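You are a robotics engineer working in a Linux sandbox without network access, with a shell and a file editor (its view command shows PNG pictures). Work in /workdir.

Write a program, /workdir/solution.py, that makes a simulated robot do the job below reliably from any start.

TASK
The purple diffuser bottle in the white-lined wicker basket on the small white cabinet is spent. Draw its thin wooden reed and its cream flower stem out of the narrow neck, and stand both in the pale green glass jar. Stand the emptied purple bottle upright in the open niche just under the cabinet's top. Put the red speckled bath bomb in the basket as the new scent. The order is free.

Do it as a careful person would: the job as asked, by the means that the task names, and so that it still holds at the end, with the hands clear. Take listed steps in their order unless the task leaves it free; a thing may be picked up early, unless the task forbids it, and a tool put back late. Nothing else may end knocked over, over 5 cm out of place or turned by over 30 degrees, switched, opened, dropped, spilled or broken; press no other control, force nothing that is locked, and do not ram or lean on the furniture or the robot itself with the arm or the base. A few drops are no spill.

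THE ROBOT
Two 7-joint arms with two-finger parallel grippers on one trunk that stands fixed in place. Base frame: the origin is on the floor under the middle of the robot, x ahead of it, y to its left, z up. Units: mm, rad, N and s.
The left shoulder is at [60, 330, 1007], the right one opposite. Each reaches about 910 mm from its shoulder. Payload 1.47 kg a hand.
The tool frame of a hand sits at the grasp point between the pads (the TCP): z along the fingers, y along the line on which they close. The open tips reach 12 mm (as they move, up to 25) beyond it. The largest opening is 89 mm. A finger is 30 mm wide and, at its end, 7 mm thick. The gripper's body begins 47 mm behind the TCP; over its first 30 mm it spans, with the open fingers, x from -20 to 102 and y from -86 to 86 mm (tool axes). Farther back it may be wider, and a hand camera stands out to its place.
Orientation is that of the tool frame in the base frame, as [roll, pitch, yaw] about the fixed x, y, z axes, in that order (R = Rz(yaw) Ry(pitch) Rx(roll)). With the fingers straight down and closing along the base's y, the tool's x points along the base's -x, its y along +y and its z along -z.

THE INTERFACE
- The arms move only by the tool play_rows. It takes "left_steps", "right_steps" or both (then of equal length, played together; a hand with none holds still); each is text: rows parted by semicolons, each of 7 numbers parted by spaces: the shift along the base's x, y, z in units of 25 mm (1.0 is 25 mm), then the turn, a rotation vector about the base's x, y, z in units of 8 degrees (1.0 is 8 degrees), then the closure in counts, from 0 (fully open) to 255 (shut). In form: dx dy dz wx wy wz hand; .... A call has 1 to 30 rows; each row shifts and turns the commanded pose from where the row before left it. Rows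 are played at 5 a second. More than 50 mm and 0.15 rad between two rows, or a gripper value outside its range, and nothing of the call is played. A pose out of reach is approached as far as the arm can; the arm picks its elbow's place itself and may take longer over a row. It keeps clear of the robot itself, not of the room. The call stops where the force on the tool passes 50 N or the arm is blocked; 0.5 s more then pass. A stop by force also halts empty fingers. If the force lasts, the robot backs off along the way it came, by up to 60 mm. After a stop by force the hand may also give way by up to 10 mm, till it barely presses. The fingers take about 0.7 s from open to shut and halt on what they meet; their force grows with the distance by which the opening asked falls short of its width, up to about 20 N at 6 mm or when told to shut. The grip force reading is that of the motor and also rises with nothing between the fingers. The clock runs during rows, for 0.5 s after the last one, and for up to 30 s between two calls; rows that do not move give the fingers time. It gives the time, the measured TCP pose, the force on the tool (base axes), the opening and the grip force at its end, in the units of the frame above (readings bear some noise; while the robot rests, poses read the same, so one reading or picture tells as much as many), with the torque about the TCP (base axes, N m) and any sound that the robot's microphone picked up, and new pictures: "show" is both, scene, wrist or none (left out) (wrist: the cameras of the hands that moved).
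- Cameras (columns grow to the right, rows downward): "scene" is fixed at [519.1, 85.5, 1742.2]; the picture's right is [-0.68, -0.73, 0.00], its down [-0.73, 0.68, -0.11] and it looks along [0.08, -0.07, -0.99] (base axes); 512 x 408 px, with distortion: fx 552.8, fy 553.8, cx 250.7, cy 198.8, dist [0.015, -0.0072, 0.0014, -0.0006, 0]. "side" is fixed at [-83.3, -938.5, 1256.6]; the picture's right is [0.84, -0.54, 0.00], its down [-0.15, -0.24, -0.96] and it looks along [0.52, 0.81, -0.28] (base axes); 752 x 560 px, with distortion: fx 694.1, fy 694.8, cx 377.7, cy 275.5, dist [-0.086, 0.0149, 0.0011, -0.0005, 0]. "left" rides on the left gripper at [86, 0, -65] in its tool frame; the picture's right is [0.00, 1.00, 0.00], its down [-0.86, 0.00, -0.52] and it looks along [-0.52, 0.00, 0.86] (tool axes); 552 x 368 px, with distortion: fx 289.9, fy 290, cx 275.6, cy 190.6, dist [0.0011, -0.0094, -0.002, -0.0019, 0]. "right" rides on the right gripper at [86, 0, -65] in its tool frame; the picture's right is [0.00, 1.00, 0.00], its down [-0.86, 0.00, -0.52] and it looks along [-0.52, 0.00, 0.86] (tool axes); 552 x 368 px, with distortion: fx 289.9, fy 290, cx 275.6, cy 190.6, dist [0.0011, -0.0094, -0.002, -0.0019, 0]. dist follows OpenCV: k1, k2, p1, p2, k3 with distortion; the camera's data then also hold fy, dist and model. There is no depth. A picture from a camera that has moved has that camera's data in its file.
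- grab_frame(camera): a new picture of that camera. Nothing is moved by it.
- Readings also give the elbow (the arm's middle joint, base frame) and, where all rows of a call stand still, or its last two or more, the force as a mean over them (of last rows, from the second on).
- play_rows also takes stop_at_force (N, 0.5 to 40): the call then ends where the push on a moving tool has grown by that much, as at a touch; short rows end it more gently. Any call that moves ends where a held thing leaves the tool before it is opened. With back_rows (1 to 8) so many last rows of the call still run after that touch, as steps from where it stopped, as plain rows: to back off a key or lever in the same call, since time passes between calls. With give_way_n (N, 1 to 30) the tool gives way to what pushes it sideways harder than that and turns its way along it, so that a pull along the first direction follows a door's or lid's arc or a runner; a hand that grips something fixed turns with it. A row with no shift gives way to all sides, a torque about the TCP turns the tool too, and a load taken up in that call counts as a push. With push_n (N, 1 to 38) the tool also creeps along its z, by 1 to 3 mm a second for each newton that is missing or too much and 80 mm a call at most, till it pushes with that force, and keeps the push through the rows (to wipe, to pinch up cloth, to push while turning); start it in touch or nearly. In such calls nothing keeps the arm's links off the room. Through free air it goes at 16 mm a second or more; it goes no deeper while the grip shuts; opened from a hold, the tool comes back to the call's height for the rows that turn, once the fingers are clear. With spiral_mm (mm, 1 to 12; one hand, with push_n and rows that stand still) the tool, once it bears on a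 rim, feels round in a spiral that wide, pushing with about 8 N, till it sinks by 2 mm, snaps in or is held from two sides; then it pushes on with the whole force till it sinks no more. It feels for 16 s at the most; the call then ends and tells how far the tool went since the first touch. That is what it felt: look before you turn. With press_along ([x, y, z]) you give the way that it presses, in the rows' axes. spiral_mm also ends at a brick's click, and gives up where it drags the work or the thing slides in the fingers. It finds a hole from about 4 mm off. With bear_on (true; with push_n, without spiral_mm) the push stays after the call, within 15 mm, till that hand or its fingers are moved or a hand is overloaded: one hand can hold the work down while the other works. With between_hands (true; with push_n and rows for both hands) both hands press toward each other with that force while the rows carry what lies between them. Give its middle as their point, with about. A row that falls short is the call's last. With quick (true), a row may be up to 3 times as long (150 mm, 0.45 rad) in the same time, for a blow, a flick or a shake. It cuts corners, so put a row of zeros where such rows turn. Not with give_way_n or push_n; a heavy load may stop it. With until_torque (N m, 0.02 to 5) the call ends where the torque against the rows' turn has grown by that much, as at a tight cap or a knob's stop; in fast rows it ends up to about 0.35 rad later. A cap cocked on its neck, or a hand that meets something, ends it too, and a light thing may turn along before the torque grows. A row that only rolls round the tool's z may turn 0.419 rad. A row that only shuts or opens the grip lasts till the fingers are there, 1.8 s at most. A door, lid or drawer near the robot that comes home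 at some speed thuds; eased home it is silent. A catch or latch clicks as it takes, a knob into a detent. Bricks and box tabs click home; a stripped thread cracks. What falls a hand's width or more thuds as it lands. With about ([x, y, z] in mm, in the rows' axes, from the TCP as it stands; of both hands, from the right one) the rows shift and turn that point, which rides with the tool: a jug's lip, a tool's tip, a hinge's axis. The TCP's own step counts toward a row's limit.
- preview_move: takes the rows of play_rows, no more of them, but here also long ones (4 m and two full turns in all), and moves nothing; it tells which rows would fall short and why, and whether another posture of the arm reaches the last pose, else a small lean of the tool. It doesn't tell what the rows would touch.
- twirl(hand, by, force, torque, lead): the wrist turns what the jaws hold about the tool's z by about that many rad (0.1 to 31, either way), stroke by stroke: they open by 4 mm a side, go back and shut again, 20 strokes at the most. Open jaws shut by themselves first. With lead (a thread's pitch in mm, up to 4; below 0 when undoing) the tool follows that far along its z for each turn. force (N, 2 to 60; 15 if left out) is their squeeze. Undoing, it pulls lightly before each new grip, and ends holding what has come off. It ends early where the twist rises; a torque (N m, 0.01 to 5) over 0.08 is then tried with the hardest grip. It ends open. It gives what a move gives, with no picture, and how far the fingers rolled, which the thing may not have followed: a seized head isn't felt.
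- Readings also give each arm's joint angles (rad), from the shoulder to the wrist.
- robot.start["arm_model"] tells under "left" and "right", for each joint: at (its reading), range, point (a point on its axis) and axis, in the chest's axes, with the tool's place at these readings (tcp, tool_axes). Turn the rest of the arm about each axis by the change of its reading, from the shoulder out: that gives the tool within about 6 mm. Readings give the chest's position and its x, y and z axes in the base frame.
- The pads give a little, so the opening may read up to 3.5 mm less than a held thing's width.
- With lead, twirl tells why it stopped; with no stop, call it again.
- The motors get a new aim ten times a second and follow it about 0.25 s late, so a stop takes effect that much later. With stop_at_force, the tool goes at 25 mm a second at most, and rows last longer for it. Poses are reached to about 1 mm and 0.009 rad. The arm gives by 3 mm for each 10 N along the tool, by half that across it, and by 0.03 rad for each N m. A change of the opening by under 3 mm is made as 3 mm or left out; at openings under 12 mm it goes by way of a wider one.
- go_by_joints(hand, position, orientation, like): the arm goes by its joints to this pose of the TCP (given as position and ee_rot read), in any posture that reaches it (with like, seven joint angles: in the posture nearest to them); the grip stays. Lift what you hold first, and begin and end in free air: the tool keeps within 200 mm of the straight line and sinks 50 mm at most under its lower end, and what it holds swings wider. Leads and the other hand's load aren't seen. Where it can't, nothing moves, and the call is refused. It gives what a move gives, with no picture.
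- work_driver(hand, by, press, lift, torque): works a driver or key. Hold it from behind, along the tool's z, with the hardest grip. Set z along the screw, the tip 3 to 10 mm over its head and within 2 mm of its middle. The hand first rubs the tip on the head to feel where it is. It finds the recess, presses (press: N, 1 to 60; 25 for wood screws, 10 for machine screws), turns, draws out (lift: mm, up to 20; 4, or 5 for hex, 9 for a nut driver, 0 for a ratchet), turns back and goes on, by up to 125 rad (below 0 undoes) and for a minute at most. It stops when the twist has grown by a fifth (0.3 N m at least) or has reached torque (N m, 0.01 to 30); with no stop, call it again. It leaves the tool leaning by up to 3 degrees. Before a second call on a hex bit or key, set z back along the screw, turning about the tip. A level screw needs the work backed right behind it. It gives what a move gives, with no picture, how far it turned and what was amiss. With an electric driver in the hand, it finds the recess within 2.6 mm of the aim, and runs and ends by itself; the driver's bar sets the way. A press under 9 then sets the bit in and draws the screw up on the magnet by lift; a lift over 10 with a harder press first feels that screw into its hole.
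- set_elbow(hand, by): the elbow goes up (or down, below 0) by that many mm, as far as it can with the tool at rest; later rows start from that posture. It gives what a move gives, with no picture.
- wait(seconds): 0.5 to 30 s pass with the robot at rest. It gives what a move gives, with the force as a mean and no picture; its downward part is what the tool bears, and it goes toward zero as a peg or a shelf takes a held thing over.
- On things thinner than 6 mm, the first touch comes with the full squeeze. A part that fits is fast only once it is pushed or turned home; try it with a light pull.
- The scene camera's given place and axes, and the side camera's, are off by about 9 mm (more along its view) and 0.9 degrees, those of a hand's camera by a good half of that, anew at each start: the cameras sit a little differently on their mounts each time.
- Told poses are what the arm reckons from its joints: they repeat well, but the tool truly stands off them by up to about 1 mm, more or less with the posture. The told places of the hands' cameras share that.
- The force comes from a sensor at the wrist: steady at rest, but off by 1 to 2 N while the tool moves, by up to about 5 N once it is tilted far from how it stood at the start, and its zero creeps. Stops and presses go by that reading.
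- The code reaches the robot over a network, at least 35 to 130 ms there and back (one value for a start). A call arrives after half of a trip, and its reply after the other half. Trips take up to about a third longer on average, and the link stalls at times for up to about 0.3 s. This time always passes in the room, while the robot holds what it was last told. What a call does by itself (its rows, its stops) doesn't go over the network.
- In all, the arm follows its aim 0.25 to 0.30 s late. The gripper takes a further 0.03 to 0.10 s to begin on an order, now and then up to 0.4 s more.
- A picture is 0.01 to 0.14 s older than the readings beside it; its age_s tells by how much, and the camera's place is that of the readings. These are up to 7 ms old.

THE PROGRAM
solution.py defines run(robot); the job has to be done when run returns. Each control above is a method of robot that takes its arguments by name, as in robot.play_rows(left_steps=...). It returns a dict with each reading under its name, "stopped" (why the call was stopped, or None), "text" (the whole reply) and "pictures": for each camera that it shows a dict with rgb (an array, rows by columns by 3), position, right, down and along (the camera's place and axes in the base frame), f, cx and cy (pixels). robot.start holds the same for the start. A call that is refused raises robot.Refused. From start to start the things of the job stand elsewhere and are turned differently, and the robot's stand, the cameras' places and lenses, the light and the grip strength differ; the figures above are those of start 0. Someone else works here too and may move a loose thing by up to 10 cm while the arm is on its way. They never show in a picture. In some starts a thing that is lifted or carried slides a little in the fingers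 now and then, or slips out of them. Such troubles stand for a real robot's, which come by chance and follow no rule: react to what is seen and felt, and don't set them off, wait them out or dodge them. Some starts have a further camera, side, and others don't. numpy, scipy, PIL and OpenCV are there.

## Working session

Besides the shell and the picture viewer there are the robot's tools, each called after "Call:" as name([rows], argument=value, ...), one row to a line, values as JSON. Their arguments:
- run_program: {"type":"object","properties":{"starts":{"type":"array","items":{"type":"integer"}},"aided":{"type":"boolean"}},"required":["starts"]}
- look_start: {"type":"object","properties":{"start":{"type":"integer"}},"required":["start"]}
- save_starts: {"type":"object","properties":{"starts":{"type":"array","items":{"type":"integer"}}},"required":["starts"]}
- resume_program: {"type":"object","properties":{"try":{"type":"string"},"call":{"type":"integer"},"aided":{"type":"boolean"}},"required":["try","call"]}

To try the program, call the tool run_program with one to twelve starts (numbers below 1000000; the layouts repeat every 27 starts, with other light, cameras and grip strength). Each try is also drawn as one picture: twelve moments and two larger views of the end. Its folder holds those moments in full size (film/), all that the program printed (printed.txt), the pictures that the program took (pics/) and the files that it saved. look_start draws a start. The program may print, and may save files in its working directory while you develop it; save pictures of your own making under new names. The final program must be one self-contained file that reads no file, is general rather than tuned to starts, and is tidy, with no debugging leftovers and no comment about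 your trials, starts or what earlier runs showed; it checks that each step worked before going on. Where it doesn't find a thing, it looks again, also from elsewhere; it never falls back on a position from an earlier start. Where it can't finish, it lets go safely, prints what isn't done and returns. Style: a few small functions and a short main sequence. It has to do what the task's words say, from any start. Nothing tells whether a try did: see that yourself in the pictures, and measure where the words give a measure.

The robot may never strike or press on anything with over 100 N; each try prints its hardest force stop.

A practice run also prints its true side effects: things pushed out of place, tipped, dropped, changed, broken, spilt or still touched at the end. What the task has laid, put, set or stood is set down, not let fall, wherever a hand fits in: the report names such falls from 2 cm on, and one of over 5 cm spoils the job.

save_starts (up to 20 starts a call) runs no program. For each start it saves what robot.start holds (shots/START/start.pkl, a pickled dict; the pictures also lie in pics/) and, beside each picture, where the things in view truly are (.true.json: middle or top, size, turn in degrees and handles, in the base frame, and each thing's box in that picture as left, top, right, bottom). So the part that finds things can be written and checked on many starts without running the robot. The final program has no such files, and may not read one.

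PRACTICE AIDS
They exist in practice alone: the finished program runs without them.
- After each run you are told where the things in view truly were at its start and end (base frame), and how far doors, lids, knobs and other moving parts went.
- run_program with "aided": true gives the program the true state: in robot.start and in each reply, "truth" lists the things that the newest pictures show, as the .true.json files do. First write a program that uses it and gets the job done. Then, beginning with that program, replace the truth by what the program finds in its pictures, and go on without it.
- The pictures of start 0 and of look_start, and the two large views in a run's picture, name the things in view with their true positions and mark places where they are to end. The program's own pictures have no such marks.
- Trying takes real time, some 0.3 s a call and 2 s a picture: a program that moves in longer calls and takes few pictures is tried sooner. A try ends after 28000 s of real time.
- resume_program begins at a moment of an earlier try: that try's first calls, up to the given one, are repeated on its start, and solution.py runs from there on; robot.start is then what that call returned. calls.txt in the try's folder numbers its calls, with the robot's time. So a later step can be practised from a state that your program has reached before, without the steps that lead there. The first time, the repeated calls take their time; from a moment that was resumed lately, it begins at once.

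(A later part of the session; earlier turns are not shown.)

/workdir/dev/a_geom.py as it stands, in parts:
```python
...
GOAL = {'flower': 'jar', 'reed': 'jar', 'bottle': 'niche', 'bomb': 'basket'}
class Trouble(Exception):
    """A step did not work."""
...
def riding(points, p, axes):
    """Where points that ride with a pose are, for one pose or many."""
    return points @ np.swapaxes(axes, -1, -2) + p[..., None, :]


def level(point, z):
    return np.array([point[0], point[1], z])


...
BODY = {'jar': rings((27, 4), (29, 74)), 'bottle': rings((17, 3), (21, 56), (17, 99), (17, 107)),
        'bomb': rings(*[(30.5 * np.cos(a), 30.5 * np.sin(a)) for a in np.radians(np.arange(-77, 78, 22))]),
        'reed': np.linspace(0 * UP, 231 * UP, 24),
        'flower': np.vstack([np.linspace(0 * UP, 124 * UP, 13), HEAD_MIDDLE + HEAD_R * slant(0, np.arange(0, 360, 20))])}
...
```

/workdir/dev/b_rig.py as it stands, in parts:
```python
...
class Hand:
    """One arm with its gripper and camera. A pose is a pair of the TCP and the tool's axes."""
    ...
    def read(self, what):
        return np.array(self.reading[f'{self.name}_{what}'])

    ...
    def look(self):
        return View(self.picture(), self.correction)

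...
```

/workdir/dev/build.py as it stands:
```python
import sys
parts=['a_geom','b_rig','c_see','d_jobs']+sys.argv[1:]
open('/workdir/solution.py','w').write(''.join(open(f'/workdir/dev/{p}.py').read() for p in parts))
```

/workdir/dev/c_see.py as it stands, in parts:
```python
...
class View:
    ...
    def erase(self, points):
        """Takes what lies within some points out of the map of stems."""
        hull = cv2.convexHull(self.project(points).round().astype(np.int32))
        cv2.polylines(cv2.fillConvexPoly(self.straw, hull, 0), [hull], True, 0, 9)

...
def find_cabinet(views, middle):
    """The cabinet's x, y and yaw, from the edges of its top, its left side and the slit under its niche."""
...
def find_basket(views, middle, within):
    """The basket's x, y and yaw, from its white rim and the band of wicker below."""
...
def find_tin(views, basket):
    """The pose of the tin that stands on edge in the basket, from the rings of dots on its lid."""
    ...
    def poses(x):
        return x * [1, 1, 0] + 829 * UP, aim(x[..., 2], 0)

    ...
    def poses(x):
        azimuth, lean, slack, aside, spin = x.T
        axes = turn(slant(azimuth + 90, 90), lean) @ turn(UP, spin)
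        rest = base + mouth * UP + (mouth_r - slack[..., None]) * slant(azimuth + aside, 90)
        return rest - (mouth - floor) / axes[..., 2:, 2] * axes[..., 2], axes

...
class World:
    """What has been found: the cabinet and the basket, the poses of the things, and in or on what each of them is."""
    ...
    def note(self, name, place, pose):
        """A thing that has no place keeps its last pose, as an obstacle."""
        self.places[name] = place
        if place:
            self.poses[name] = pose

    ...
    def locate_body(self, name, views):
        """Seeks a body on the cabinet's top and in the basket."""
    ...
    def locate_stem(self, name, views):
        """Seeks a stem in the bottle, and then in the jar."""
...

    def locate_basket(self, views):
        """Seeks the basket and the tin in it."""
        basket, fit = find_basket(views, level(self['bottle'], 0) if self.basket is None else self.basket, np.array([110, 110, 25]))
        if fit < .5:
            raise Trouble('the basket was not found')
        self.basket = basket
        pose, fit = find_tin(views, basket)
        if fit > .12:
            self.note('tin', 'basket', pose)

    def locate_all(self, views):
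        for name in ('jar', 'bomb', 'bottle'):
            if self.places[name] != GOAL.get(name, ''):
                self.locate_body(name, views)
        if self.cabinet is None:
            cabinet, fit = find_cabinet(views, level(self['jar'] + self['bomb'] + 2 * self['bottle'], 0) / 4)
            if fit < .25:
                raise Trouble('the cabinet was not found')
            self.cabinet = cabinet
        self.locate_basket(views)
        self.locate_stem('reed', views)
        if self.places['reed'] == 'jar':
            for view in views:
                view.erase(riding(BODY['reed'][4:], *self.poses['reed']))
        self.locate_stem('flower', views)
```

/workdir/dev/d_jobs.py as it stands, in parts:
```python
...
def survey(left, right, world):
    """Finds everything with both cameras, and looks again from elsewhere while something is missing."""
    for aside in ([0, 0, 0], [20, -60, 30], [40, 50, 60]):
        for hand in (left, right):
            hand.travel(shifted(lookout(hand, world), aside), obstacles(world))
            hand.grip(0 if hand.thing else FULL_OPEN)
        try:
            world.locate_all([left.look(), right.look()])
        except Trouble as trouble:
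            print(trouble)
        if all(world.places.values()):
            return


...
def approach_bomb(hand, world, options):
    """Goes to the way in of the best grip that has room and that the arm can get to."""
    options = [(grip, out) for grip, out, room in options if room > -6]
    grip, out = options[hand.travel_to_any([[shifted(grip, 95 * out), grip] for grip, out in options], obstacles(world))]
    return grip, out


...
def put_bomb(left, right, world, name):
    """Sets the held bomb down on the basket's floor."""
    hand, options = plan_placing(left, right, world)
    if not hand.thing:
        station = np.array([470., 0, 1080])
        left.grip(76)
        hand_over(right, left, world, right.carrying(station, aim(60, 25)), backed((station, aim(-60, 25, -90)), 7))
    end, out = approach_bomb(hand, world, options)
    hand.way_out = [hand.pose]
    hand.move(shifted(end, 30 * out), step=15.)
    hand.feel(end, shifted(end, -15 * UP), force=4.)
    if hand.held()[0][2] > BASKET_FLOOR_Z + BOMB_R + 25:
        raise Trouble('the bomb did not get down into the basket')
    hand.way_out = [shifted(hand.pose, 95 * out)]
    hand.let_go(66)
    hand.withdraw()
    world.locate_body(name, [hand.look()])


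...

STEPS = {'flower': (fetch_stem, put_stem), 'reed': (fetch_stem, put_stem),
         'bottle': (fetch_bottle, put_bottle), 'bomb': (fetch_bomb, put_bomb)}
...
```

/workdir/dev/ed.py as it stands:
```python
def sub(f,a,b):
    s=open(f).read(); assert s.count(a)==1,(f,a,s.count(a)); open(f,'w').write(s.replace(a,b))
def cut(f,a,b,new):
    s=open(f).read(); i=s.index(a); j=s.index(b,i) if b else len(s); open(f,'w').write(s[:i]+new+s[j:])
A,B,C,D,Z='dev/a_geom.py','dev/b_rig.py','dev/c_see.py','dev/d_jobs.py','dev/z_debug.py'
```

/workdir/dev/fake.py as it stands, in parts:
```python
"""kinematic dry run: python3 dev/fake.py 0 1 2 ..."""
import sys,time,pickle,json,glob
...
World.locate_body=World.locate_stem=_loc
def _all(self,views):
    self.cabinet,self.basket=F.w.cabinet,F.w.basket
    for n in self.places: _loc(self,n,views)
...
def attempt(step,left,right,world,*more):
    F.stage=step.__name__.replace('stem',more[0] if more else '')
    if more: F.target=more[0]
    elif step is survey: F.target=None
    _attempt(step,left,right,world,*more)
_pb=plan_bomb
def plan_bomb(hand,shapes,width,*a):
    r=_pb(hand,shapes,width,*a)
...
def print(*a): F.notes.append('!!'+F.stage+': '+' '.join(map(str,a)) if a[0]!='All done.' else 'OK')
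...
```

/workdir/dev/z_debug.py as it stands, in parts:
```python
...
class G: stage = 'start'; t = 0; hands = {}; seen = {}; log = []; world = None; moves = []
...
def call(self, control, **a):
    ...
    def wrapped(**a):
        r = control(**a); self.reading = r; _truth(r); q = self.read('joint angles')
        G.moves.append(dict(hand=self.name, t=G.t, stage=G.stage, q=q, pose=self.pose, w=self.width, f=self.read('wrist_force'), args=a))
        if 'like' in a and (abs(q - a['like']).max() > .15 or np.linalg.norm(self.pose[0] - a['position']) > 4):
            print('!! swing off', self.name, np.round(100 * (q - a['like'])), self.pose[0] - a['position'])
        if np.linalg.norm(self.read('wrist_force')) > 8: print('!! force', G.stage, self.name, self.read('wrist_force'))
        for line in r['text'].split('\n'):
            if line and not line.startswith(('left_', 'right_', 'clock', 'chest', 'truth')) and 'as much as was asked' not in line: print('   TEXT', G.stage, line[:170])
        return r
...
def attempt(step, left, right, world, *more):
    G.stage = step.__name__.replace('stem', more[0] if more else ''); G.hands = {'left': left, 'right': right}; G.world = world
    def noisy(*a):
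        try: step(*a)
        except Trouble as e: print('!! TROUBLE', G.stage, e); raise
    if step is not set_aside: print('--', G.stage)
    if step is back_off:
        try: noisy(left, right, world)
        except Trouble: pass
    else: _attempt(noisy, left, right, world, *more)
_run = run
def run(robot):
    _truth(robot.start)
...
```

```bash
cd /workdir; cat > dev/e1.py <<'EOF'
exec(open('dev/ed.py').read())
sub(Z,"'chest', 'truth'))","'chest', 'truth')) and 'joints allow' not in line")
sub(Z,"""        r = control(**a); self.reading = r;""","""        try: r = control(**a)
        except self.robot.Refused: print('!! refused', self.name, np.round(100 * self.read('joint angles')), self.pose[0], '->', np.round(100 * np.array(a.get('like', 0))), np.array(a.get('position', 0))); raise
        self.reading = r;""")
cut(C,"    def locate_basket(self, views):",None,'''    def locate_basket(self, views):
        """Seeks the basket and the tin in it."""
        basket, fit = find_basket(views, level(self['bottle'], 0) if self.basket is None else self.basket, np.array([110, 110, 25]))
        if fit < .5:
            raise Trouble('the basket was not found')
        self.basket = basket
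        pose, fit = find_tin(views, basket)
        if fit > .12:
            self.note('tin', 'basket', pose)

    def confirm_basket(self, views):
        basket, fit = find_basket(views, self.basket, np.array([110, 110, 25]))
        if fit > .5 and np.hypot(*(basket - self.basket)[:2]) > 15:
            raise Trouble('the basket has been moved')

    def locate_all(self, views, held):
        for name in ('jar', 'bomb', 'bottle'):
            if name not in held and self.places[name] != GOAL.get(name, ''):
                self.locate_body(name, views)
        if self.cabinet is None:
            cabinet, fit = find_cabinet(views, level(self['jar'] + self['bomb'] + 2 * self['bottle'], 0) / 4)
            if fit < .25:
                raise Trouble('the cabinet was not found')
            self.cabinet = cabinet
        self.locate_basket(views)
        if 'reed' not in held:
            self.locate_stem('reed', views)
        if self.places['reed'] == 'jar':
            for view in views:
                view.erase(riding(BODY['reed'][4:], *self.poses['reed']))
        if 'flower' not in held:
            self.locate_stem('flower', views)
''')
sub(D,"""            world.locate_all([left.look(), right.look()])
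        except Trouble as trouble:
            print(trouble)
        if all(world.places.values()):
            return
""","""            world.locate_all([left.look(), right.look()], held)
        except Trouble as trouble:
            print(trouble)
        if all(place or name in held for name, place in world.places.items()):
            return
""")
sub(D,'''while something is missing."""
''','''while something is missing."""
    held = (left.thing, right.thing)
''')
sub(D,"""    end, out = approach_bomb(hand, world, options)
""","""    end, out = approach_bomb(hand, world, options)
    world.confirm_basket([left.look(), right.look()])
""")
sub(D,"if room > -6]","if room > -3]")
cut(D,"STEPS = {'flower'",None,'''def transfer(left, right, world, name):
    """Takes a thing to its goal, from where it is or from the hand that holds it already."""
    fetch, put = {'bottle': (fetch_bottle, put_bottle), 'bomb': (fetch_bomb, put_bomb)}.get(name, (fetch_stem, put_stem))
    if name not in (left.thing, right.thing):
        fetch(left, right, world, name)
    put(left, right, world, name)


def run(robot):
    left, right, world = Hand(robot, 'left'), Hand(robot, 'right'), World()
    left.other, right.other = right, left
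    attempt(unfold, left, right, world)
    attempt(survey, left, right, world)
    for name in [*GOAL, *GOAL]:
        for _ in range(4):
            held = left.thing or right.thing
            if held == name or not held and world.basket is not None and world.places[name] not in (None, GOAL[name]):
                attempt(transfer, left, right, world, name)
                attempt(survey, left, right, world)
        attempt(set_aside, left, right, world)
    undone = [f'the {name} is not seen in the {goal}' for name, goal in GOAL.items() if world.places[name] != goal]
    print('Not done: ' + '; '.join(undone) if undone else 'All done.')
''')
sub(Z,"_run = run\n","""def _stage(fn):
    f = globals()[fn]
    def g(left, right, world, name):
        G.stage = fn.split('_')[0] + '_' + name; print('--', G.stage); return f(left, right, world, name)
    globals()[fn] = g
for _n in ('fetch_stem', 'put_stem', 'fetch_bottle', 'put_bottle', 'fetch_bomb', 'put_bomb'): _stage(_n)
_run = run
""")
sub(Z,"if step is not set_aside: print","if step not in (set_aside, transfer): print")
F='dev/fake.py'
sub(F,"def _all(self,views):","def _all(self,views,held):")
sub(F,"_pb=plan_bomb\n","""def _stage(fn):
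    f = globals()[fn]
    def g(left, right, world, name):
        F.stage = fn.split('_')[0] + '_' + name; return f(left, right, world, name)
    globals()[fn] = g
for _n in ('fetch_stem', 'put_stem', 'fetch_bottle', 'put_bottle', 'fetch_bomb', 'put_bomb'): _stage(_n)
_pb=plan_bomb
""")
EOF
python3 dev/e1.py; export OMP_NUM_THREADS=1; (timeout 560 python3 dev/fake.py 20 > v/f1.txt 2>&1 &) ; timeout 560 python3 dev/fake.py 11 > v/f2.txt 2>&1; sleep 15; cut -c1-700 v/f1.txt v/f2.txt; python3 dev/build.py z_debug
```

```text
11 | [690  -5] | 57s t197 c126 p31 rad35 | flower az -120 | (reed leans -134) | reed az 135 | pickr 4 | [fetch_bomb r c0.6 L4.0] | placer 6 | bomb drop -3 by right | OK
      fetch_flower:load-basket=6 fetch_reed:load-basket=6 put_bottle:hands-=8 fetch_bomb:rhand-cabinet=2 fetch_bomb:rhand-reed=5 fetch_bomb~:rlimit-=0 put_bomb:rhand-basket=3
```

Call:
run_program(starts=[77,39,61,76,111,146], aided=true)

```text
start 77: the program ran to its end; ended at 281 s after 165 calls; force stops 0; side effects: none; picture: runs/010_start77/film.png
truly, at the start (base frame, mm): diffuser reed middle [829.0, 112.0, 908.0], turned 25.0 degrees; cutting jar top [729.0, -98.0, 786.0], turned -50.0 degrees; diffuser flower middle [821.0, 109.0, 889.0], turned -20.0 degrees; reed diffuser bottle middle [825.0, 120.0, 841.0], turned -20.0 degrees; side cabinet niche top [790.0, 45.0, 560.0], turned -90.0 degrees; bath bomb middle [840.0, -86.0, 810.0], turned 29.0 degrees; wicker basket top [785.0, 160.0, 787.0], turned 0.0 degrees
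truly, at the end (base frame, mm): diffuser reed middle [720.0, -60.0, 883.0], turned 34.0 degrees; cutting jar top [729.0, -98.0, 786.0], turned -50.0 degrees; diffuser flower middle [706.0, -78.0, 867.0], turned -90.0 degrees; reed diffuser bottle middle [741.0, 37.0, 614.0], turned -80.0 degrees; bath bomb middle [811.0, 97.0, 817.0], turned -117.0 degrees; wicker basket top [785.0, 160.0, 787.0], turned 0.0 degrees; cutting jar middle [729.0, -98.0, 820.0], turned -50.0 degrees; patterned tin middle [775.0, 175.0, 829.0], turned -12.0 degrees; wicker basket middle [785.0, 160.0, 826.0], turned 3.0 degrees; toothbrush middle [865.0, -331.0, 900.0], turned -59.0 degrees; toothbrush middle [857.0, -369.0, 899.0], turned -23.0 degrees; tongue cleaner middle [877.0, -320.0, 913.0], turned 1.0 degrees; toothbrush middle [875.0, -369.0, 898.0], turned 29.0 degrees; toothbrush holder middle [852.0, -345.0, 849.0], turned 0.0 degrees; basin tap lever middle [800.0, -498.0, 921.0], turned to -0.0 degrees (shut 0.0, open 25.0)
truly, parts that move: basin tap lever turns from 0 (shut) to 25 (open) degrees: -0 at the start, -0 to -0 on the way, -0 at the end; tap head turns from -40 (shut) to 40 (open) degrees: -0 at the start, -0 to -0 on the way, -0 at the end; pop-up plug slides from 0 (shut) to 11 (open) mm: -0 at the start, -0 to -0 on the way, -0 at the end; side cabinet door turns from 0 (shut) to 105 (open) degrees: 0 at the start, 0 to 0 on the way, 0 at the end; far basin cupboard door turns from 0 (shut) to 100 (open) degrees: 0 at the start, 0 to 0 on the way, 0 at the end

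start 39: the program ran to its end; ended at 313 s after 182 calls; force stops 0; side effects: none; picture: runs/010_start39/film.png
truly, at the start (base frame, mm): diffuser reed middle [779.0, 74.0, 908.0], turned 25.0 degrees; cutting jar top [673.0, -47.0, 786.0], turned -134.0 degrees; diffuser flower middle [771.0, 71.0, 889.0], turned -20.0 degrees; reed diffuser bottle middle [775.0, 82.0, 841.0], turned -20.0 degrees; side cabinet niche top [740.0, 45.0, 560.0], turned -90.0 degrees; bath bomb middle [800.0, -51.0, 810.0], turned 94.0 degrees; wicker basket top [735.0, 122.0, 787.0], turned 0.0 degrees
truly, at the end (base frame, mm): diffuser reed middle [686.0, -10.0, 883.0], turned 37.0 degrees; cutting jar top [673.0, -47.0, 786.0], turned -133.0 degrees; diffuser flower middle [644.0, -42.0, 866.0], turned -140.0 degrees; reed diffuser bottle middle [689.0, 36.0, 614.0], turned -53.0 degrees; side cabinet niche top [740.0, 45.0, 560.0], turned -90.0 degrees; bath bomb middle [770.0, 61.0, 816.0], turned 47.0 degrees; wicker basket top [735.0, 122.0, 787.0], turned 0.0 degrees; patterned tin middle [725.0, 137.0, 829.0], turned -12.0 degrees; cutting jar middle [673.0, -47.0, 820.0], turned -133.0 degrees; wicker basket middle [735.0, 122.0, 826.0], turned 3.0 degrees; toothbrush middle [815.0, -331.0, 900.0], turned -59.0 degrees; toothbrush middle [807.0, -369.0, 899.0], turned -23.0 degrees; tongue cleaner middle [827.0, -320.0, 913.0], turned 1.0 degrees; toothbrush middle [825.0, -369.0, 898.0], turned 29.0 degrees; toothbrush holder middle [802.0, -345.0, 849.0], turned 0.0 degrees; basin tap lever middle [750.0, -498.0, 921.0], turned to -0.0 degrees (shut 0.0, open 25.0)
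truly, parts that move: basin tap lever turns from 0 (shut) to 25 (open) degrees: -0 at the start, -0 to -0 on the way, -0 at the end; tap head turns from -40 (shut) to 40 (open) degrees: -0 at the start, -0 to -0 on the way, -0 at the end; pop-up plug slides from 0 (shut) to 11 (open) mm: -0 at the start, -0 to -0 on the way, -0 at the end; side cabinet door turns from 0 (shut) to 105 (open) degrees: 0 at the start, 0 to 0 on the way, 0 at the end

start 61: the program ran to its end; ended at 301 s after 176 calls; force stops 0; side effects: none; picture: runs/010_start61/film.png
truly, at the start (base frame, mm): diffuser reed middle [729.0, 18.0, 908.0], turned 25.0 degrees; cutting jar top [654.0, -100.0, 786.0], turned 76.0 degrees; diffuser flower middle [721.0, 15.0, 889.0], turned -20.0 degrees; reed diffuser bottle middle [725.0, 26.0, 841.0], turned -20.0 degrees; side cabinet niche top [690.0, 45.0, 560.0], turned -90.0 degrees; bath bomb middle [752.0, -91.0, 810.0], turned -165.0 degrees; wicker basket top [685.0, 66.0, 787.0], turned 0.0 degrees; cutting jar middle [654.0, -100.0, 820.0], turned 76.0 degrees
truly, at the end (base frame, mm): diffuser reed middle [639.0, -130.0, 886.0], turned 19.0 degrees; cutting jar top [654.0, -100.0, 786.0], turned 76.0 degrees; diffuser flower middle [623.0, -102.0, 865.0], turned -65.0 degrees; reed diffuser bottle middle [647.0, 34.0, 614.0], turned -68.0 degrees; side cabinet niche top [690.0, 45.0, 560.0], turned -90.0 degrees; bath bomb middle [756.0, -102.0, 810.0], turned -167.0 degrees; cutting jar middle [654.0, -100.0, 820.0], turned 76.0 degrees; wicker basket middle [685.0, 66.0, 826.0], turned 3.0 degrees; patterned tin middle [675.0, 81.0, 829.0], turned -12.0 degrees; tongue cleaner middle [777.0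, -320.0, 913.0], turned 1.0 degrees; toothbrush middle [765.0, -331.0, 900.0], turned -59.0 degrees; toothbrush holder middle [752.0, -345.0, 849.0], turned 0.0 degrees; toothbrush middle [757.0, -369.0, 899.0], turned -23.0 degrees; toothbrush middle [775.0, -369.0, 898.0], turned 29.0 degrees; empty toothpaste tube middle [772.0, -425.0, 875.0], turned -90.0 degrees; tap head middle [743.0, -498.0, 909.0], turned to -0.0 degrees (shut -40.0, open 40.0)
truly, parts that move: basin tap lever turns from 0 (shut) to 25 (open) degrees: -0 at the start, -0 to -0 on the way, -0 at the end; tap head turns from -40 (shut) to 40 (open) degrees: -0 at the start, -0 to -0 on the way, -0 at the end; pop-up plug slides from 0 (shut) to 11 (open) mm: -0 at the start, -0 to -0 on the way, -0 at the end; side cabinet door turns from 0 (shut) to 105 (open) degrees: 0 at the start, 0 to 0 on the way, 0 at the end

start 76: the program ran to its end; ended at 583 s after 300 calls; force stops 0; side effects: cutting jar tipped; cutting jar was pushed out of place; picture: runs/010_start76/film.png
truly, at the start (base frame, mm): diffuser reed middle [729.0, 133.0, 908.0], turned 25.0 degrees; cutting jar top [614.0, 26.0, 786.0], turned -8.0 degrees; diffuser flower middle [721.0, 130.0, 889.0], turned -20.0 degrees; reed diffuser bottle middle [725.0, 141.0, 841.0], turned -20.0 degrees; side cabinet niche top [690.0, 95.0, 560.0], turned -90.0 degrees; bath bomb middle [758.0, -14.0, 810.0], turned -100.0 degrees; wicker basket top [685.0, 181.0, 787.0], turned 0.0 degrees; cutting jar middle [614.0, 26.0, 820.0], turned -8.0 degrees; patterned tin middle [675.0, 196.0, 829.0], turned -12.0 degrees
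truly, at the end (base frame, mm): diffuser reed middle [729.0, -28.0, 789.0], turned 44.0 degrees; cutting jar top [619.0, 40.0, 812.0], turned -99.0 degrees; diffuser flower middle [713.0, 35.0, 787.0], turned 95.0 degrees; reed diffuser bottle middle [648.0, 82.0, 614.0], turned -80.0 degrees; side cabinet niche top [690.0, 95.0, 560.0], turned -90.0 degrees; bath bomb middle [749.0, -75.0, 812.0], turned 168.0 degrees; wicker basket top [680.0, 181.0, 787.0], turned -1.0 degrees; cutting jar middle [652.0, 36.0, 811.0], turned -99.0 degrees; wicker basket middle [680.0, 181.0, 826.0], turned 2.0 degrees; patterned tin middle [680.0, 217.0, 829.0], turned -5.0 degrees; tongue cleaner middle [777.0, -270.0, 913.0], turned 1.0 degrees; toothbrush holder middle [752.0, -295.0, 849.0], turned 0.0 degrees; toothbrush middle [765.0, -281.0, 900.0], turned -59.0 degrees; toothbrush middle [757.0, -319.0, 899.0], turned -23.0 degrees; toothbrush middle [775.0, -319.0, 898.0], turned 29.0 degrees; empty toothpaste tube middle [772.0, -375.0, 875.0], turned -90.0 degrees
truly, parts that move: basin tap lever turns from 0 (shut) to 25 (open) degrees: -0 at the start, -0 to -0 on the way, -0 at the end; tap head turns from -40 (shut) to 40 (open) degrees: -0 at the start, -0 to -0 on the way, -0 at the end; side cabinet door turns from 0 (shut) to 105 (open) degrees: 0 at the start, 0 to 0 on the way, 0 at the end

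start 111: the program ran to its end; ended at 276 s after 172 calls; force stops 0; side effects: none; picture: runs/010_start111/film.png
truly, at the start (base frame, mm): diffuser reed middle [829.0, 77.0, 908.0], turned 25.0 degrees; cutting jar top [720.0, -25.0, 786.0], turned -6.0 degrees; diffuser flower middle [821.0, 74.0, 889.0], turned -20.0 degrees; reed diffuser bottle middle [825.0, 85.0, 841.0], turned -20.0 degrees; side cabinet niche top [790.0, 45.0, 560.0], turned -90.0 degrees; bath bomb middle [821.0, -101.0, 810.0], turned -89.0 degrees; wicker basket top [785.0, 125.0, 787.0], turned 0.0 degrees
truly, at the end (base frame, mm): diffuser reed middle [689.0, -45.0, 884.0], turned 12.0 degrees; cutting jar top [720.0, -25.0, 786.0], turned -5.0 degrees; diffuser flower middle [691.0, -17.0, 866.0], turned -81.0 degrees; reed diffuser bottle middle [743.0, 36.0, 614.0], turned -97.0 degrees; side cabinet niche top [790.0, 45.0, 560.0], turned -90.0 degrees; bath bomb middle [807.0, 90.0, 815.0], turned -46.0 degrees; wicker basket top [785.0, 125.0, 787.0], turned 0.0 degrees; patterned tin middle [775.0, 141.0, 829.0], turned -9.0 degrees; cutting jar middle [720.0, -25.0, 820.0], turned -5.0 degrees; wicker basket middle [785.0, 125.0, 826.0], turned 3.0 degrees; toothbrush middle [865.0, -331.0, 900.0], turned -59.0 degrees; toothbrush middle [857.0, -369.0, 899.0], turned -23.0 degrees; tongue cleaner middle [877.0, -320.0, 913.0], turned 1.0 degrees; toothbrush middle [875.0, -369.0, 898.0], turned 29.0 degrees; toothbrush holder middle [852.0, -345.0, 849.0], turned 0.0 degrees; basin tap lever middle [800.0, -498.0, 921.0], turned to -0.0 degrees (shut 0.0, open 25.0)
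truly, parts that move: basin tap lever turns from 0 (shut) to 25 (open) degrees: -0 at the start, -0 to -0 on the way, -0 at the end; side cabinet door turns from 0 (shut) to 105 (open) degrees: 0 at the start, 0 to 0 on the way, 0 at the end; tap head turns from -40 (shut) to 40 (open) degrees: -0 at the start, -0 to -0 on the way, -0 at the end

start 146: the program ran to its end; ended at 291 s after 174 calls; force stops 0; side effects: none; picture: runs/010_start146/film.png
truly, at the start (base frame, mm): diffuser reed middle [729.0, -32.0, 908.0], turned 25.0 degrees; cutting jar top [662.0, -172.0, 786.0], turned 179.0 degrees; diffuser flower middle [721.0, -35.0, 889.0], turned -20.0 degrees; reed diffuser bottle middle [725.0, -24.0, 841.0], turned -20.0 degrees; side cabinet niche top [690.0, -5.0, 560.0], turned -90.0 degrees; bath bomb middle [740.0, -169.0, 810.0], turned 0.0 degrees; wicker basket top [685.0, 16.0, 787.0], turned 0.0 degrees; patterned tin middle [675.0, 31.0, 829.0], turned -12.0 degrees; wicker basket middle [685.0, 16.0, 826.0], turned 3.0 degrees; cutting jar middle [662.0, -172.0, 820.0], turned 179.0 degrees
truly, at the end (base frame, mm): diffuser reed middle [631.0, -193.0, 885.0], turned 17.0 degrees; cutting jar top [661.0, -173.0, 786.0], turned 178.0 degrees; diffuser flower middle [651.0, -203.0, 866.0], turned -33.0 degrees; reed diffuser bottle middle [644.0, -13.0, 614.0], turned -54.0 degrees; side cabinet niche top [690.0, -5.0, 560.0], turned -90.0 degrees; bath bomb middle [706.0, -32.0, 815.0], turned 114.0 degrees; wicker basket top [686.0, 16.0, 787.0], turned 0.0 degrees; cutting jar middle [661.0, -173.0, 820.0], turned 178.0 degrees; patterned tin middle [676.0, 31.0, 829.0], turned -12.0 degrees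; toothbrush middle [765.0, -381.0, 900.0], turned -59.0 degrees; tongue cleaner middle [777.0, -370.0, 913.0], turned 1.0 degrees; toothbrush middle [757.0, -419.0, 899.0], turned -23.0 degrees; wicker basket middle [686.0, 16.0, 826.0], turned 3.0 degrees; toothbrush middle [775.0, -419.0, 898.0], turned 29.0 degrees; toothbrush holder middle [752.0, -395.0, 849.0], turned 0.0 degrees; basin tap lever middle [700.0, -548.0, 921.0], turned to -0.0 degrees (shut 0.0, open 25.0)
truly, parts that move: tap head turns from -40 (shut) to 40 (open) degrees: -0 at the start, -0 to -0 on the way, -0 at the end; basin tap lever turns from 0 (shut) to 25 (open) degrees: -0 at the start, -0 to -0 on the way, -0 at the end; side cabinet door turns from 0 (shut) to 105 (open) degrees: 0 at the start, 0 to 0 on the way, 0 at the end
```

```bash
cd /workdir; for s in 77 39 111 146; do echo "=== $s"; grep -E '!!|plan|let go|way|done' runs/010_start$s/trace.txt | cut -c1-170; done
```

```text
=== 77
t58    let go left flower foot [ 737. -112.  788.] [ 0 -2 -3] F [-1.  1.  1.]
t116    let go left reed foot [ 730. -115.  788.] [-1 -1  0] F [-0.  0.  1.]
t156    let go left bottle foot [ 500.    0. 1018.] [ 0  0 -2] F [-0.  1. -0.]
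t162 !! swing off left [-25.  32.   1.   2.  25. -37. -10.] [ 0.  1. -0.]
t162    long way right put_bottle 4.8
t164 !! swing off right [-16.   0.  16.  -0.   0.   0.  -1.] [ 0.  0. -0.]
t178    let go right bottle foot [741.  36. 558.] [ 0  0 -2] F [1. 0. 1.]
t186    long way right survey 3.2
t201    plan right 72 [ 4.  4. -1. -1.]
t201    long way right fetch_bomb 3.2
t226    plan right 66 [-4. -4. -5. -6.]
t226    plan left 66 [ 4.  2. -0. -1.]
t245 !! swing off right [ -6. -17.  -4.  -1.   6. -17.   3.] [-1.  0.  0.]
t249    let go right bomb foot [ 470.    1. 1079.] [ 0  1 -1] F [ 1.  1. -1.]
t267    let go left bomb foot [810. 105. 817.] [1 0 1] F [0. 0. 0.]
t268 !! put_bomb: bomb [809. 105. 816.]->[807. 101. 817.] yaw -120.0 tilt 101
t270 !! put_bomb: bomb [807. 101. 817.]->[811.  97. 817.] yaw -117.0 tilt 90
t281 All done.
=== 39
t48 !! put_flower: flower slid [-27.  -1.  66.]->[-32.  -1.  65.] at [ 668.  -51. 1003.] tilt 4
t50 !! put_flower: flower slid [-32.  -1.  65.]->[-38.  -2.  65.] at [667. -48. 973.] tilt 4
t59    let go left flower foot [683. -55. 788.] [-3  0 -2] F [-1.  0. -0.]
t122    let go left reed foot [659. -58. 789.] [-2  1  1] F [-1.  0. -0.]
t149 !! swing off right [ 41.  25. -11.   0. -20. -40.   3.] [-0.  1.  0.]
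t150 !! swing off right [ 34.  37.  -4.  -4. -16. -44. -15.] [-0.  0.  0.]
t158    let go left bottle foot [ 498.    3. 1020.] [-1  1 -1] F [-1.  0. -2.]
t166 !! put_bottle: bottle slid [18. -3. -3.]->[17. -0. -3.] at [504. -67. 943.] tilt 23
t169 !! refused right [ -94. -123.  200.  252.  109.   -0.   -6.] [ 481. -107.  837.] -> [-148. -137.  241.  209.   92.  -49.    8.] [544. -18. 704.]
t169 !! TROUBLE put_bottle the right arm refused: it found no way there; nothing moved
t169 the right arm refused: it found no way there; nothing moved
t205    let go right bottle foot [691.  37. 559.] [ 2  0 -1] F [-2.  1.  1.]
t229 !! swing off left [ 140. -201. -223.  -25.  -46. -170.   99.] [-0. -0. -0.]
t230    plan right 72 [ 3.  2.  2. -1.]
t248    plan right 66 [-2. -2. -3. -4.]
t248    plan left 66 [4. 4. 3. 2.]
t275    let go right bomb foot [ 473.    5. 1081.] [1 5 1] F [-1.  1. -0.]
t282    long way left put_bomb 3.5
t299    let go left bomb foot [759.  69. 821.] [ 1 -1  4] F [-0. -0. -0.]
t300 !! put_bomb: bomb [758.  70. 817.]->[762.  69. 817.] yaw 89.0 tilt 85
t302 !! put_bomb: bomb [762.  69. 817.]->[771.  60. 817.] yaw 34.0 tilt 73
t308 !! swing off left [-12. -15.  -1.  -0.   7. -17.   2.] [-0.  1. -0.]
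t312 All done.
=== 111
t55    let go left flower foot [733. -31. 787.] [-1 -1  0] F [-3.  2. -2.]
t112    let go left reed foot [735. -15. 796.] [-3 -2  9] F [-3.  2. -1.]
t147    let go left bottle foot [ 501.   -2. 1020.] [-1  0  1] F [-2.  2. -2.]
t151 !! put_bottle: bottle slid [15. -3. -4.]->[14. -1. -2.] at [ 501.   -1. 1072.] tilt 1
t152    long way right put_bottle 5.1
t160 !! refused right [ -47.  -83.  122.  216.   58.   27. -230.] [ 420.  115. 1181.] -> [ -68.  -97.  142.  206.    0.   30. -233.] [ 434.  153. 1126.]
t160 !! TROUBLE put_bottle the right arm refused: it found no way there; nothing moved
t160 the right arm refused: it found no way there; nothing moved
t167    long way right put_bottle 4.3
t187    let go right bottle foot [744.  36. 562.] [0 1 2] F [ 0.  0. -0.]
t191    long way right survey 3.2
t207    plan right 72 [12. 12.  4.  4.]
t215 !! swing off right [ 15.  -1. -16.  -0.   3.  -0.  -2.] [-0. -0.  0.]
t222 !! fetch_bomb: bomb [ 821. -101.  810.]->[819. -99. 810.] yaw -88.0 tilt 0
t224    plan right 66 [-2. -4. -4. -5.]
t224    plan left 66 [ 4.  2. -0. -2.]
t248    let go right bomb foot [ 468.   -2. 1076.] [ 0 -2 -2] F [-0.  0. -2.]
t264    let go left bomb foot [812.  75. 815.] [ 2 -1 -1] F [-1.  1.  0.]
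t265 !! put_bomb: bomb [810.  76. 816.]->[807.  90. 815.] yaw -46.0 tilt 126
t276 All done.
=== 146
t54    let go left flower foot [ 665. -157.  789.] [-2 -2  1] F [-0.  0.  3.]
t84 !! swing off left [  7.   1.  -1.  -1.  24.   1. -21.] [ 0. -1.  1.]
t107 !! put_reed: reed slid [-68.  -1.  57.]->[-71.  -0.  59.] at [ 633. -195.  907.] tilt 29
t109    let go left reed foot [ 680. -167.  793.] [-1 -1  5] F [-0.  2.  1.]
t131 !! TROUBLE fetch_bottle the bottle slipped out of the left hand
t132 !! back_off: bottle [721. -31. 844.]->[729. -22. 842.] yaw -4.0 tilt 3
t134 !! back_off: bottle [729. -22. 842.]->[726. -22. 841.] yaw -4.0 tilt 1
t161    let go left bottle foot [ 497.    3. 1020.] [0 0 0] F [-0.  0. -1.]
t169 !! put_bottle: bottle slid [16. -1. -3.]->[12.  0. -3.] at [ 427.    0. 1141.] tilt 1
t169 !! refused right [  80.  -42.    9.  232.  222.   -8. -215.] [ 426.   -1. 1129.] -> [  76.    1.   14.  226.  184.  -46. -169.] [490. -56. 981.]
t169 !! TROUBLE put_bottle the right arm refused: it found no way there; nothing moved
t169 the right arm refused: it found no way there; nothing moved
t173 !! back_off: bottle slid [12.  0. -3.]->[ 7.  1. -2.] at [ 471. -243. 1128.] tilt 6
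t174    long way right put_bottle 3.1
t184 !! put_bottle: bottle slid [ 7.  1. -2.]->[ 3.  0. -2.] at [ 540. -107. 1037.] tilt 29
t191    let go right bottle foot [645. -11. 574.] [ 5  2 13] F [-0. -1.  0.]
t192 !! put_bottle: bottle [640. -14. 615.]->[644. -13. 614.] yaw -54.0 tilt 0
t195    long way right survey 3.3
t210 !! swing off right [-35.  11.  18.   5.  51. -19. -37.] [1. 1. 0.]
t220 !! swing off left [ 146. -215. -228.  -26.  -58. -166.  101.] [0. 0. 0.]
t221    plan right 72 [ 0. -2. -3. -9.]
t246    plan right 66 [ 7.  6.  6. -1.]
t246    long way right put_bomb 4.4
t265 !! put_bomb: bomb slid [-0. -0.  5.]->[1. 1. 4.] at [ 524.  -98. 1429.] tilt 50
t268 !! put_bomb: bomb slid [1. 1. 4.]->[ 0. -0.  2.] at [ 611.   42. 1175.] tilt 36
t271 !! put_bomb: bomb slid [ 0. -0.  2.]->[-1. -1. -4.] at [660.  21. 991.] tilt 18
t278    let go right bomb foot [694. -32. 811.] [-2 -4 -9] F [-0.  0. -1.]
t279 !! put_bomb: bomb [696. -28. 820.]->[701. -30. 817.] yaw 114.0 tilt 9
t281 !! put_bomb: bomb [701. -30. 817.]->[706. -32. 815.] yaw 114.0 tilt 0
t291 All done.
```

```bash
cd /workdir; for s in 61 76; do echo "=== $s"; grep -E '!!|plan|let go|way|done|take|-- [fp]' runs/010_start$s/trace.txt | cut -c1-170 | head -90; done
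```

```text
=== 61
t11 -- fetch_flower
t34    take left flower w 6.8 [ 1 -2  0]
t36 -- put_flower
t57    let go left flower foot [675. -99. 791.] [-2 -2  3] F [ 0. -0.  1.]
t70 -- fetch_reed
t85 !! swing off left [  4.  -0.   1.   1.  24.   0. -21.] [ 0.  0. -0.]
t90    take left reed w 2.8 [3 0 0]
t93 -- put_reed
t107    let go left reed foot [667. -83. 794.] [-1 -4  8] F [-0. -0.  1.]
t118 -- fetch_bottle
t128    take left bottle w 33.5 [1 0 0]
t130 -- put_bottle
t141    take right bottle w 43.6 [0 0 1]
t141    let go left bottle foot [ 498.    2. 1021.] [0 0 1] F [ 0.  0. -2.]
t159    let go right bottle foot [648.  36. 561.] [0 2 1] F [ 0. -1. -1.]
t185 -- fetch_bomb
t191 !! swing off left [ 153. -216. -235.  -27.  -66. -171.  106.] [-0.  0. -0.]
t192    plan right 72 [-0. -3. -4. -6.]
t192    no way right fetch_bomb [ 749. -129.  903.]
t192 !! TROUBLE fetch_bomb the right arm finds no way
t192 the right arm finds no way
t201 -- fetch_bomb
t205    plan right 72 [-0. -4. -5. -6.]
t205    no way right fetch_bomb [ 750. -130.  904.]
t205 !! TROUBLE fetch_bomb the right arm finds no way
t205 the right arm finds no way
t213 -- fetch_bomb
t217    plan right 72 [-0. -4. -5. -6.]
t236    take right bomb w 58.0 [-3  1  1]
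t238 -- put_bomb
t238    plan right 66 [6. 6. 5. 1.]
t248 !! put_bomb: bomb slid [-2. -1.  5.]->[-3. -0. -0.] at [ 709. -135. 1031.] tilt 1
t256 !! TROUBLE put_bomb the basket has been moved
t263 !! back_off: bomb slid [-3. -0. -0.]->[-6. -0. -6.] at [ 537. -124. 1043.] tilt 10
t265 !! refused right [ 192.  118. -233.  206.  100.  153.  -87.] [ 470. -189. 1144.] -> [ 215.  150. -291.  242.  122.  160.  -85.] [ 334. -197. 1260.]
t265 !! TROUBLE back_off the right arm refused: it found no way there; nothing moved
t267 -- put_bomb
t267    plan right 66 [6. 4. 4. 0.]
t276 !! swing off right [ 13. -17.   5.   0. -12. -20.  -1.] [-0.  0. -0.]
t277 !! swing off right [ 16. -34.  24.   0. -33. -35.   1.] [ 0.  0. -0.]
t281 !! TROUBLE put_bomb the basket has been moved
t285 !! back_off: bomb slid [-6. -0. -6.]->[ -7.  -0. -10.] at [ 629. -100. 1066.] tilt 27
t286 !! back_off: bomb slid [ -7.  -0. -10.]->[ -9.  -0. -13.] at [ 554. -144. 1098.] tilt 43
t286 !! swing off right [ 13. -17.  10.  -1. -14. -20.  -3.] [ 0. -0. -0.]
t288 !! swing off right [ 21. -21.   5.  -2. -12. -27.  -6.] [-0.  0. -0.]
t295 !! set_aside: bomb slid [ -9.  -0. -13.]->[-10.  -0. -17.] at [755. -97. 861.] tilt 6
t298    let go right bomb foot [754. -88. 810.] [ -2   9 -21] F [-0. -0.  0.]
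t299 !! set_aside: bomb [756. -97. 831.]->[ 753. -100.  813.] yaw -167.0 tilt 8
t301 !! set_aside: bomb [ 753. -100.  813.]->[ 756. -102.  810.] yaw -167.0 tilt 0
t301 Not done: the bomb is not seen in the basket
=== 76
t12 -- fetch_flower
t34 !! swing off left [  9.   1. -11.   2. -15.  -1.  12.] [0. 0. 1.]
t41    take left flower w 6.8 [ 3 -4  0]
t43 -- put_flower
t48    long way left put_flower 3.2
t69    let go left flower foot [631.  17. 790.] [ 0 -1  3] F [3. 3. 4.]
t86 -- fetch_reed
t107    take left reed w 2.9 [ 1 -2  0]
t110 -- put_reed
t113    long way left put_reed 3.7
t129 !! swing off left [ 49.   9.  -8.  77. -17.   8. -40.] [-1.  0.  0.]
t131 !! refused left [-238.  -55.  160.   54. -140.  -95.  240.] [ 595.   46. 1493.] -> [-209.  -20.  180.   72. -145.  -45.  204.] [ 499.  130. 1700.]
t131 !! TROUBLE put_reed the left arm refused: it found no way there; nothing moved
t131 the left arm refused: it found no way there; nothing moved
t139 -- put_reed
t144    long way left put_reed 3.6
t155 !! swing off left [-25. -40. -22.   1.  45. -42.  -7.] [ 0. -0.  0.]
t166    let go left reed foot [603.  37. 788.] [ 2 -1  1] F [1. 1. 1.]
t173 !! swing off left [-16. -17.  -5.  -0.   8. -22.   1.] [0. 0. 0.]
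t177 -- fetch_bottle
t181 !! swing off left [ -7. -16.  -4.  -2.   6. -16.   5.] [ 0.  0. -1.]
t187    take left bottle w 33.7 [0 0 0]
t189 -- put_bottle
t199    take right bottle w 43.6 [ 1 -1  1]
t199    let go left bottle foot [ 502.    1. 1020.] [ 1 -1  1] F [2. 2. 0.]
t206 !! swing off left [-37. -37.  -2.   4.  34. -45. -20.] [ 0. -0. -0.]
t221    let go right bottle foot [648.  81. 561.] [0 0 1] F [ 2.  1. -1.]
t249 -- fetch_bomb
t254 !! swing off left [  79. -219. -176.  -26.  -58. -214.  102.] [0. 0. 0.]
t256    plan right 72 [ 2.  1. -2. -6.]
t256    long way right fetch_bomb 3.8
t286 !! fetch_bomb: jar [614.  26. 820.]->[623.  36. 820.] yaw -34.0 tilt None
t286 !! fetch_bomb: bomb [758. -14. 810.]->[758.  -9. 810.] yaw -97.0 tilt 0
t286 !! fetch_bomb: jar [623.  36. 820.]->[647.  37. 827.] yaw -34.0 tilt 45
t286 !! force fetch_bomb right [-10.   4.  17.]
t286 !! TROUBLE fetch_bomb the right hand did not arrive: it fell short
t288 !! back_off: jar [647.  37. 827.]->[626.  48. 820.] yaw -117.0 tilt None
t288 !! back_off: bomb [758.  -9. 810.]->[759. -15. 810.] yaw -91.0 tilt 0
t288 !! back_off: jar [626.  48. 820.]->[656.  33. 811.] yaw -117.0 tilt 91
t288 !! TROUBLE back_off the right hand did not arrive: it fell short
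t289 !! survey: jar [656.  33. 811.]->[626.  48. 820.] yaw -117.0 tilt None
t289 !! survey: jar [626.  48. 820.]->[656.  33. 811.] yaw -117.0 tilt 91
t299 !! survey: jar [656.  33. 811.]->[626.  48. 820.] yaw -117.0 tilt None
t299 !! survey: jar [626.  48. 820.]->[656.  33. 811.] yaw -117.0 tilt 91
t301 !! survey: jar [656.  33. 811.]->[626.  48. 820.] yaw -117.0 tilt None
t301 !! survey: jar [626.  48. 820.]->[656.  33. 811.] yaw -117.0 tilt 91
t302 !! survey: jar [656.  33. 811.]->[626.  48. 820.] yaw -117.0 tilt None
t302 !! survey: jar [626.  48. 820.]->[656.  33. 811.] yaw -117.0 tilt 91
t304 !! survey: jar [656.  33. 811.]->[626.  48. 820.] yaw -117.0 tilt None
t304 !! survey: jar [626.  48. 820.]->[656.  33. 811.] yaw -117.0 tilt 91
t305 !! survey: jar [656.  33. 811.]->[626.  48. 820.] yaw -117.0 tilt None
t305 !! survey: jar [626.  48. 820.]->[656.  33. 811.] yaw -117.0 tilt 91
t306 !! survey: jar [656.  33. 811.]->[626.  48. 820.] yaw -117.0 tilt None
t306 !! survey: jar [626.  48. 820.]->[656.  33. 811.] yaw -117.0 tilt 91
t306 !! survey: jar [656.  33. 811.]->[626.  48. 820.] yaw -117.0 tilt None
t306 !! survey: jar [626.  48. 820.]->[656.  33. 811.] yaw -117.0 tilt 91
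t306 !! survey: jar [656.  33. 811.]->[626.  48. 820.] yaw -117.0 tilt None
t306 !! survey: jar [626.  48. 820.]->[656.  33. 811.] yaw -117.0 tilt 91
t306 -- fetch_bomb
t309 !! fetch_bomb: jar [656.  33. 811.]->[626.  48. 820.] yaw -117.0 tilt None
t309 !! fetch_bomb: jar [626.  48. 820.]->[656.  33. 811.] yaw -117.0 tilt 91
t310 !! fetch_bomb: jar [656.  33. 811.]->[626.  48. 820.] yaw -117.0 tilt None
t310 !! fetch_bomb: jar [626.  48. 820.]->[656.  33. 811.] yaw -117.0 tilt 91
t310    plan right 72 [-3. -6. -7. -8.]
t310 !! TROUBLE fetch_bomb the right arm finds no way
t310 the right arm finds no way
t318 !! back_off: jar [656.  33. 811.]->[626.  48. 820.] yaw -117.0 tilt None
t318 !! back_off: jar [626.  48. 820.]->[656.  33. 811.] yaw -117.0 tilt 91
t319 !! survey: jar [656.  33. 811.]->[626.  48. 820.] yaw -117.0 tilt None
t319 !! survey: jar [626.  48. 820.]->[656.  33. 811.] yaw -117.0 tilt 91
t319 !! survey: jar [656.  33. 811.]->[626.  48. 820.] yaw -117.0 tilt None
t319 !! survey: jar [626.  48. 820.]->[656.  33. 811.] yaw -117.0 tilt 91
t319 !! survey: jar [656.  33. 811.]->[626.  48. 820.] yaw -117.0 tilt None
t319 !! survey: jar [626.  48. 820.]->[656.  33. 811.] yaw -117.0 tilt 91
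t319 -- fetch_bomb
t322 !! fetch_bomb: jar [656.  33. 811.]->[626.  48. 820.] yaw -117.0 tilt None
t322 !! fetch_bomb: jar [626.  48. 820.]->[656.  33. 811.] yaw -117.0 tilt 91
t323 !! fetch_bomb: jar [656.  33. 811.]->[626.  48. 820.] yaw -117.0 tilt None
t323 !! fetch_bomb: jar [626.  48. 820.]->[656.  33. 811.] yaw -117.0 tilt 91
t323    plan right 72 [ 3. -1. -2. -7.]
t331 !! fetch_bomb: jar [656.  33. 811.]->[626.  48. 820.] yaw -117.0 tilt None
t332 !! fetch_bomb: jar [626.  48. 820.]->[656.  33. 811.] yaw -117.0 tilt 91
t334 !! fetch_bomb: jar [656.  33. 811.]->[626.  48. 820.] yaw -117.0 tilt None
t334 !! fetch_bomb: jar [626.  48. 820.]->[656.  33. 811.] yaw -117.0 tilt 91
t336 !! fetch_bomb: jar [656.  33. 811.]->[626.  48. 820.] yaw -117.0 tilt None
t336 !! fetch_bomb: jar [626.  48. 820.]->[656.  33. 811.] yaw -117.0 tilt 91
t337 !! fetch_bomb: jar [656.  33. 811.]->[626.  48. 820.] yaw -117.0 tilt None
t337 !! fetch_bomb: jar [626.  48. 820.]->[656.  33. 811.] yaw -117.0 tilt 91
t337 !! fetch_bomb: jar [656.  33. 811.]->[626.  48. 820.] yaw -117.0 tilt None
t337 !! fetch_bomb: jar [626.  48. 820.]->[656.  33. 811.] yaw -117.0 tilt 91
```

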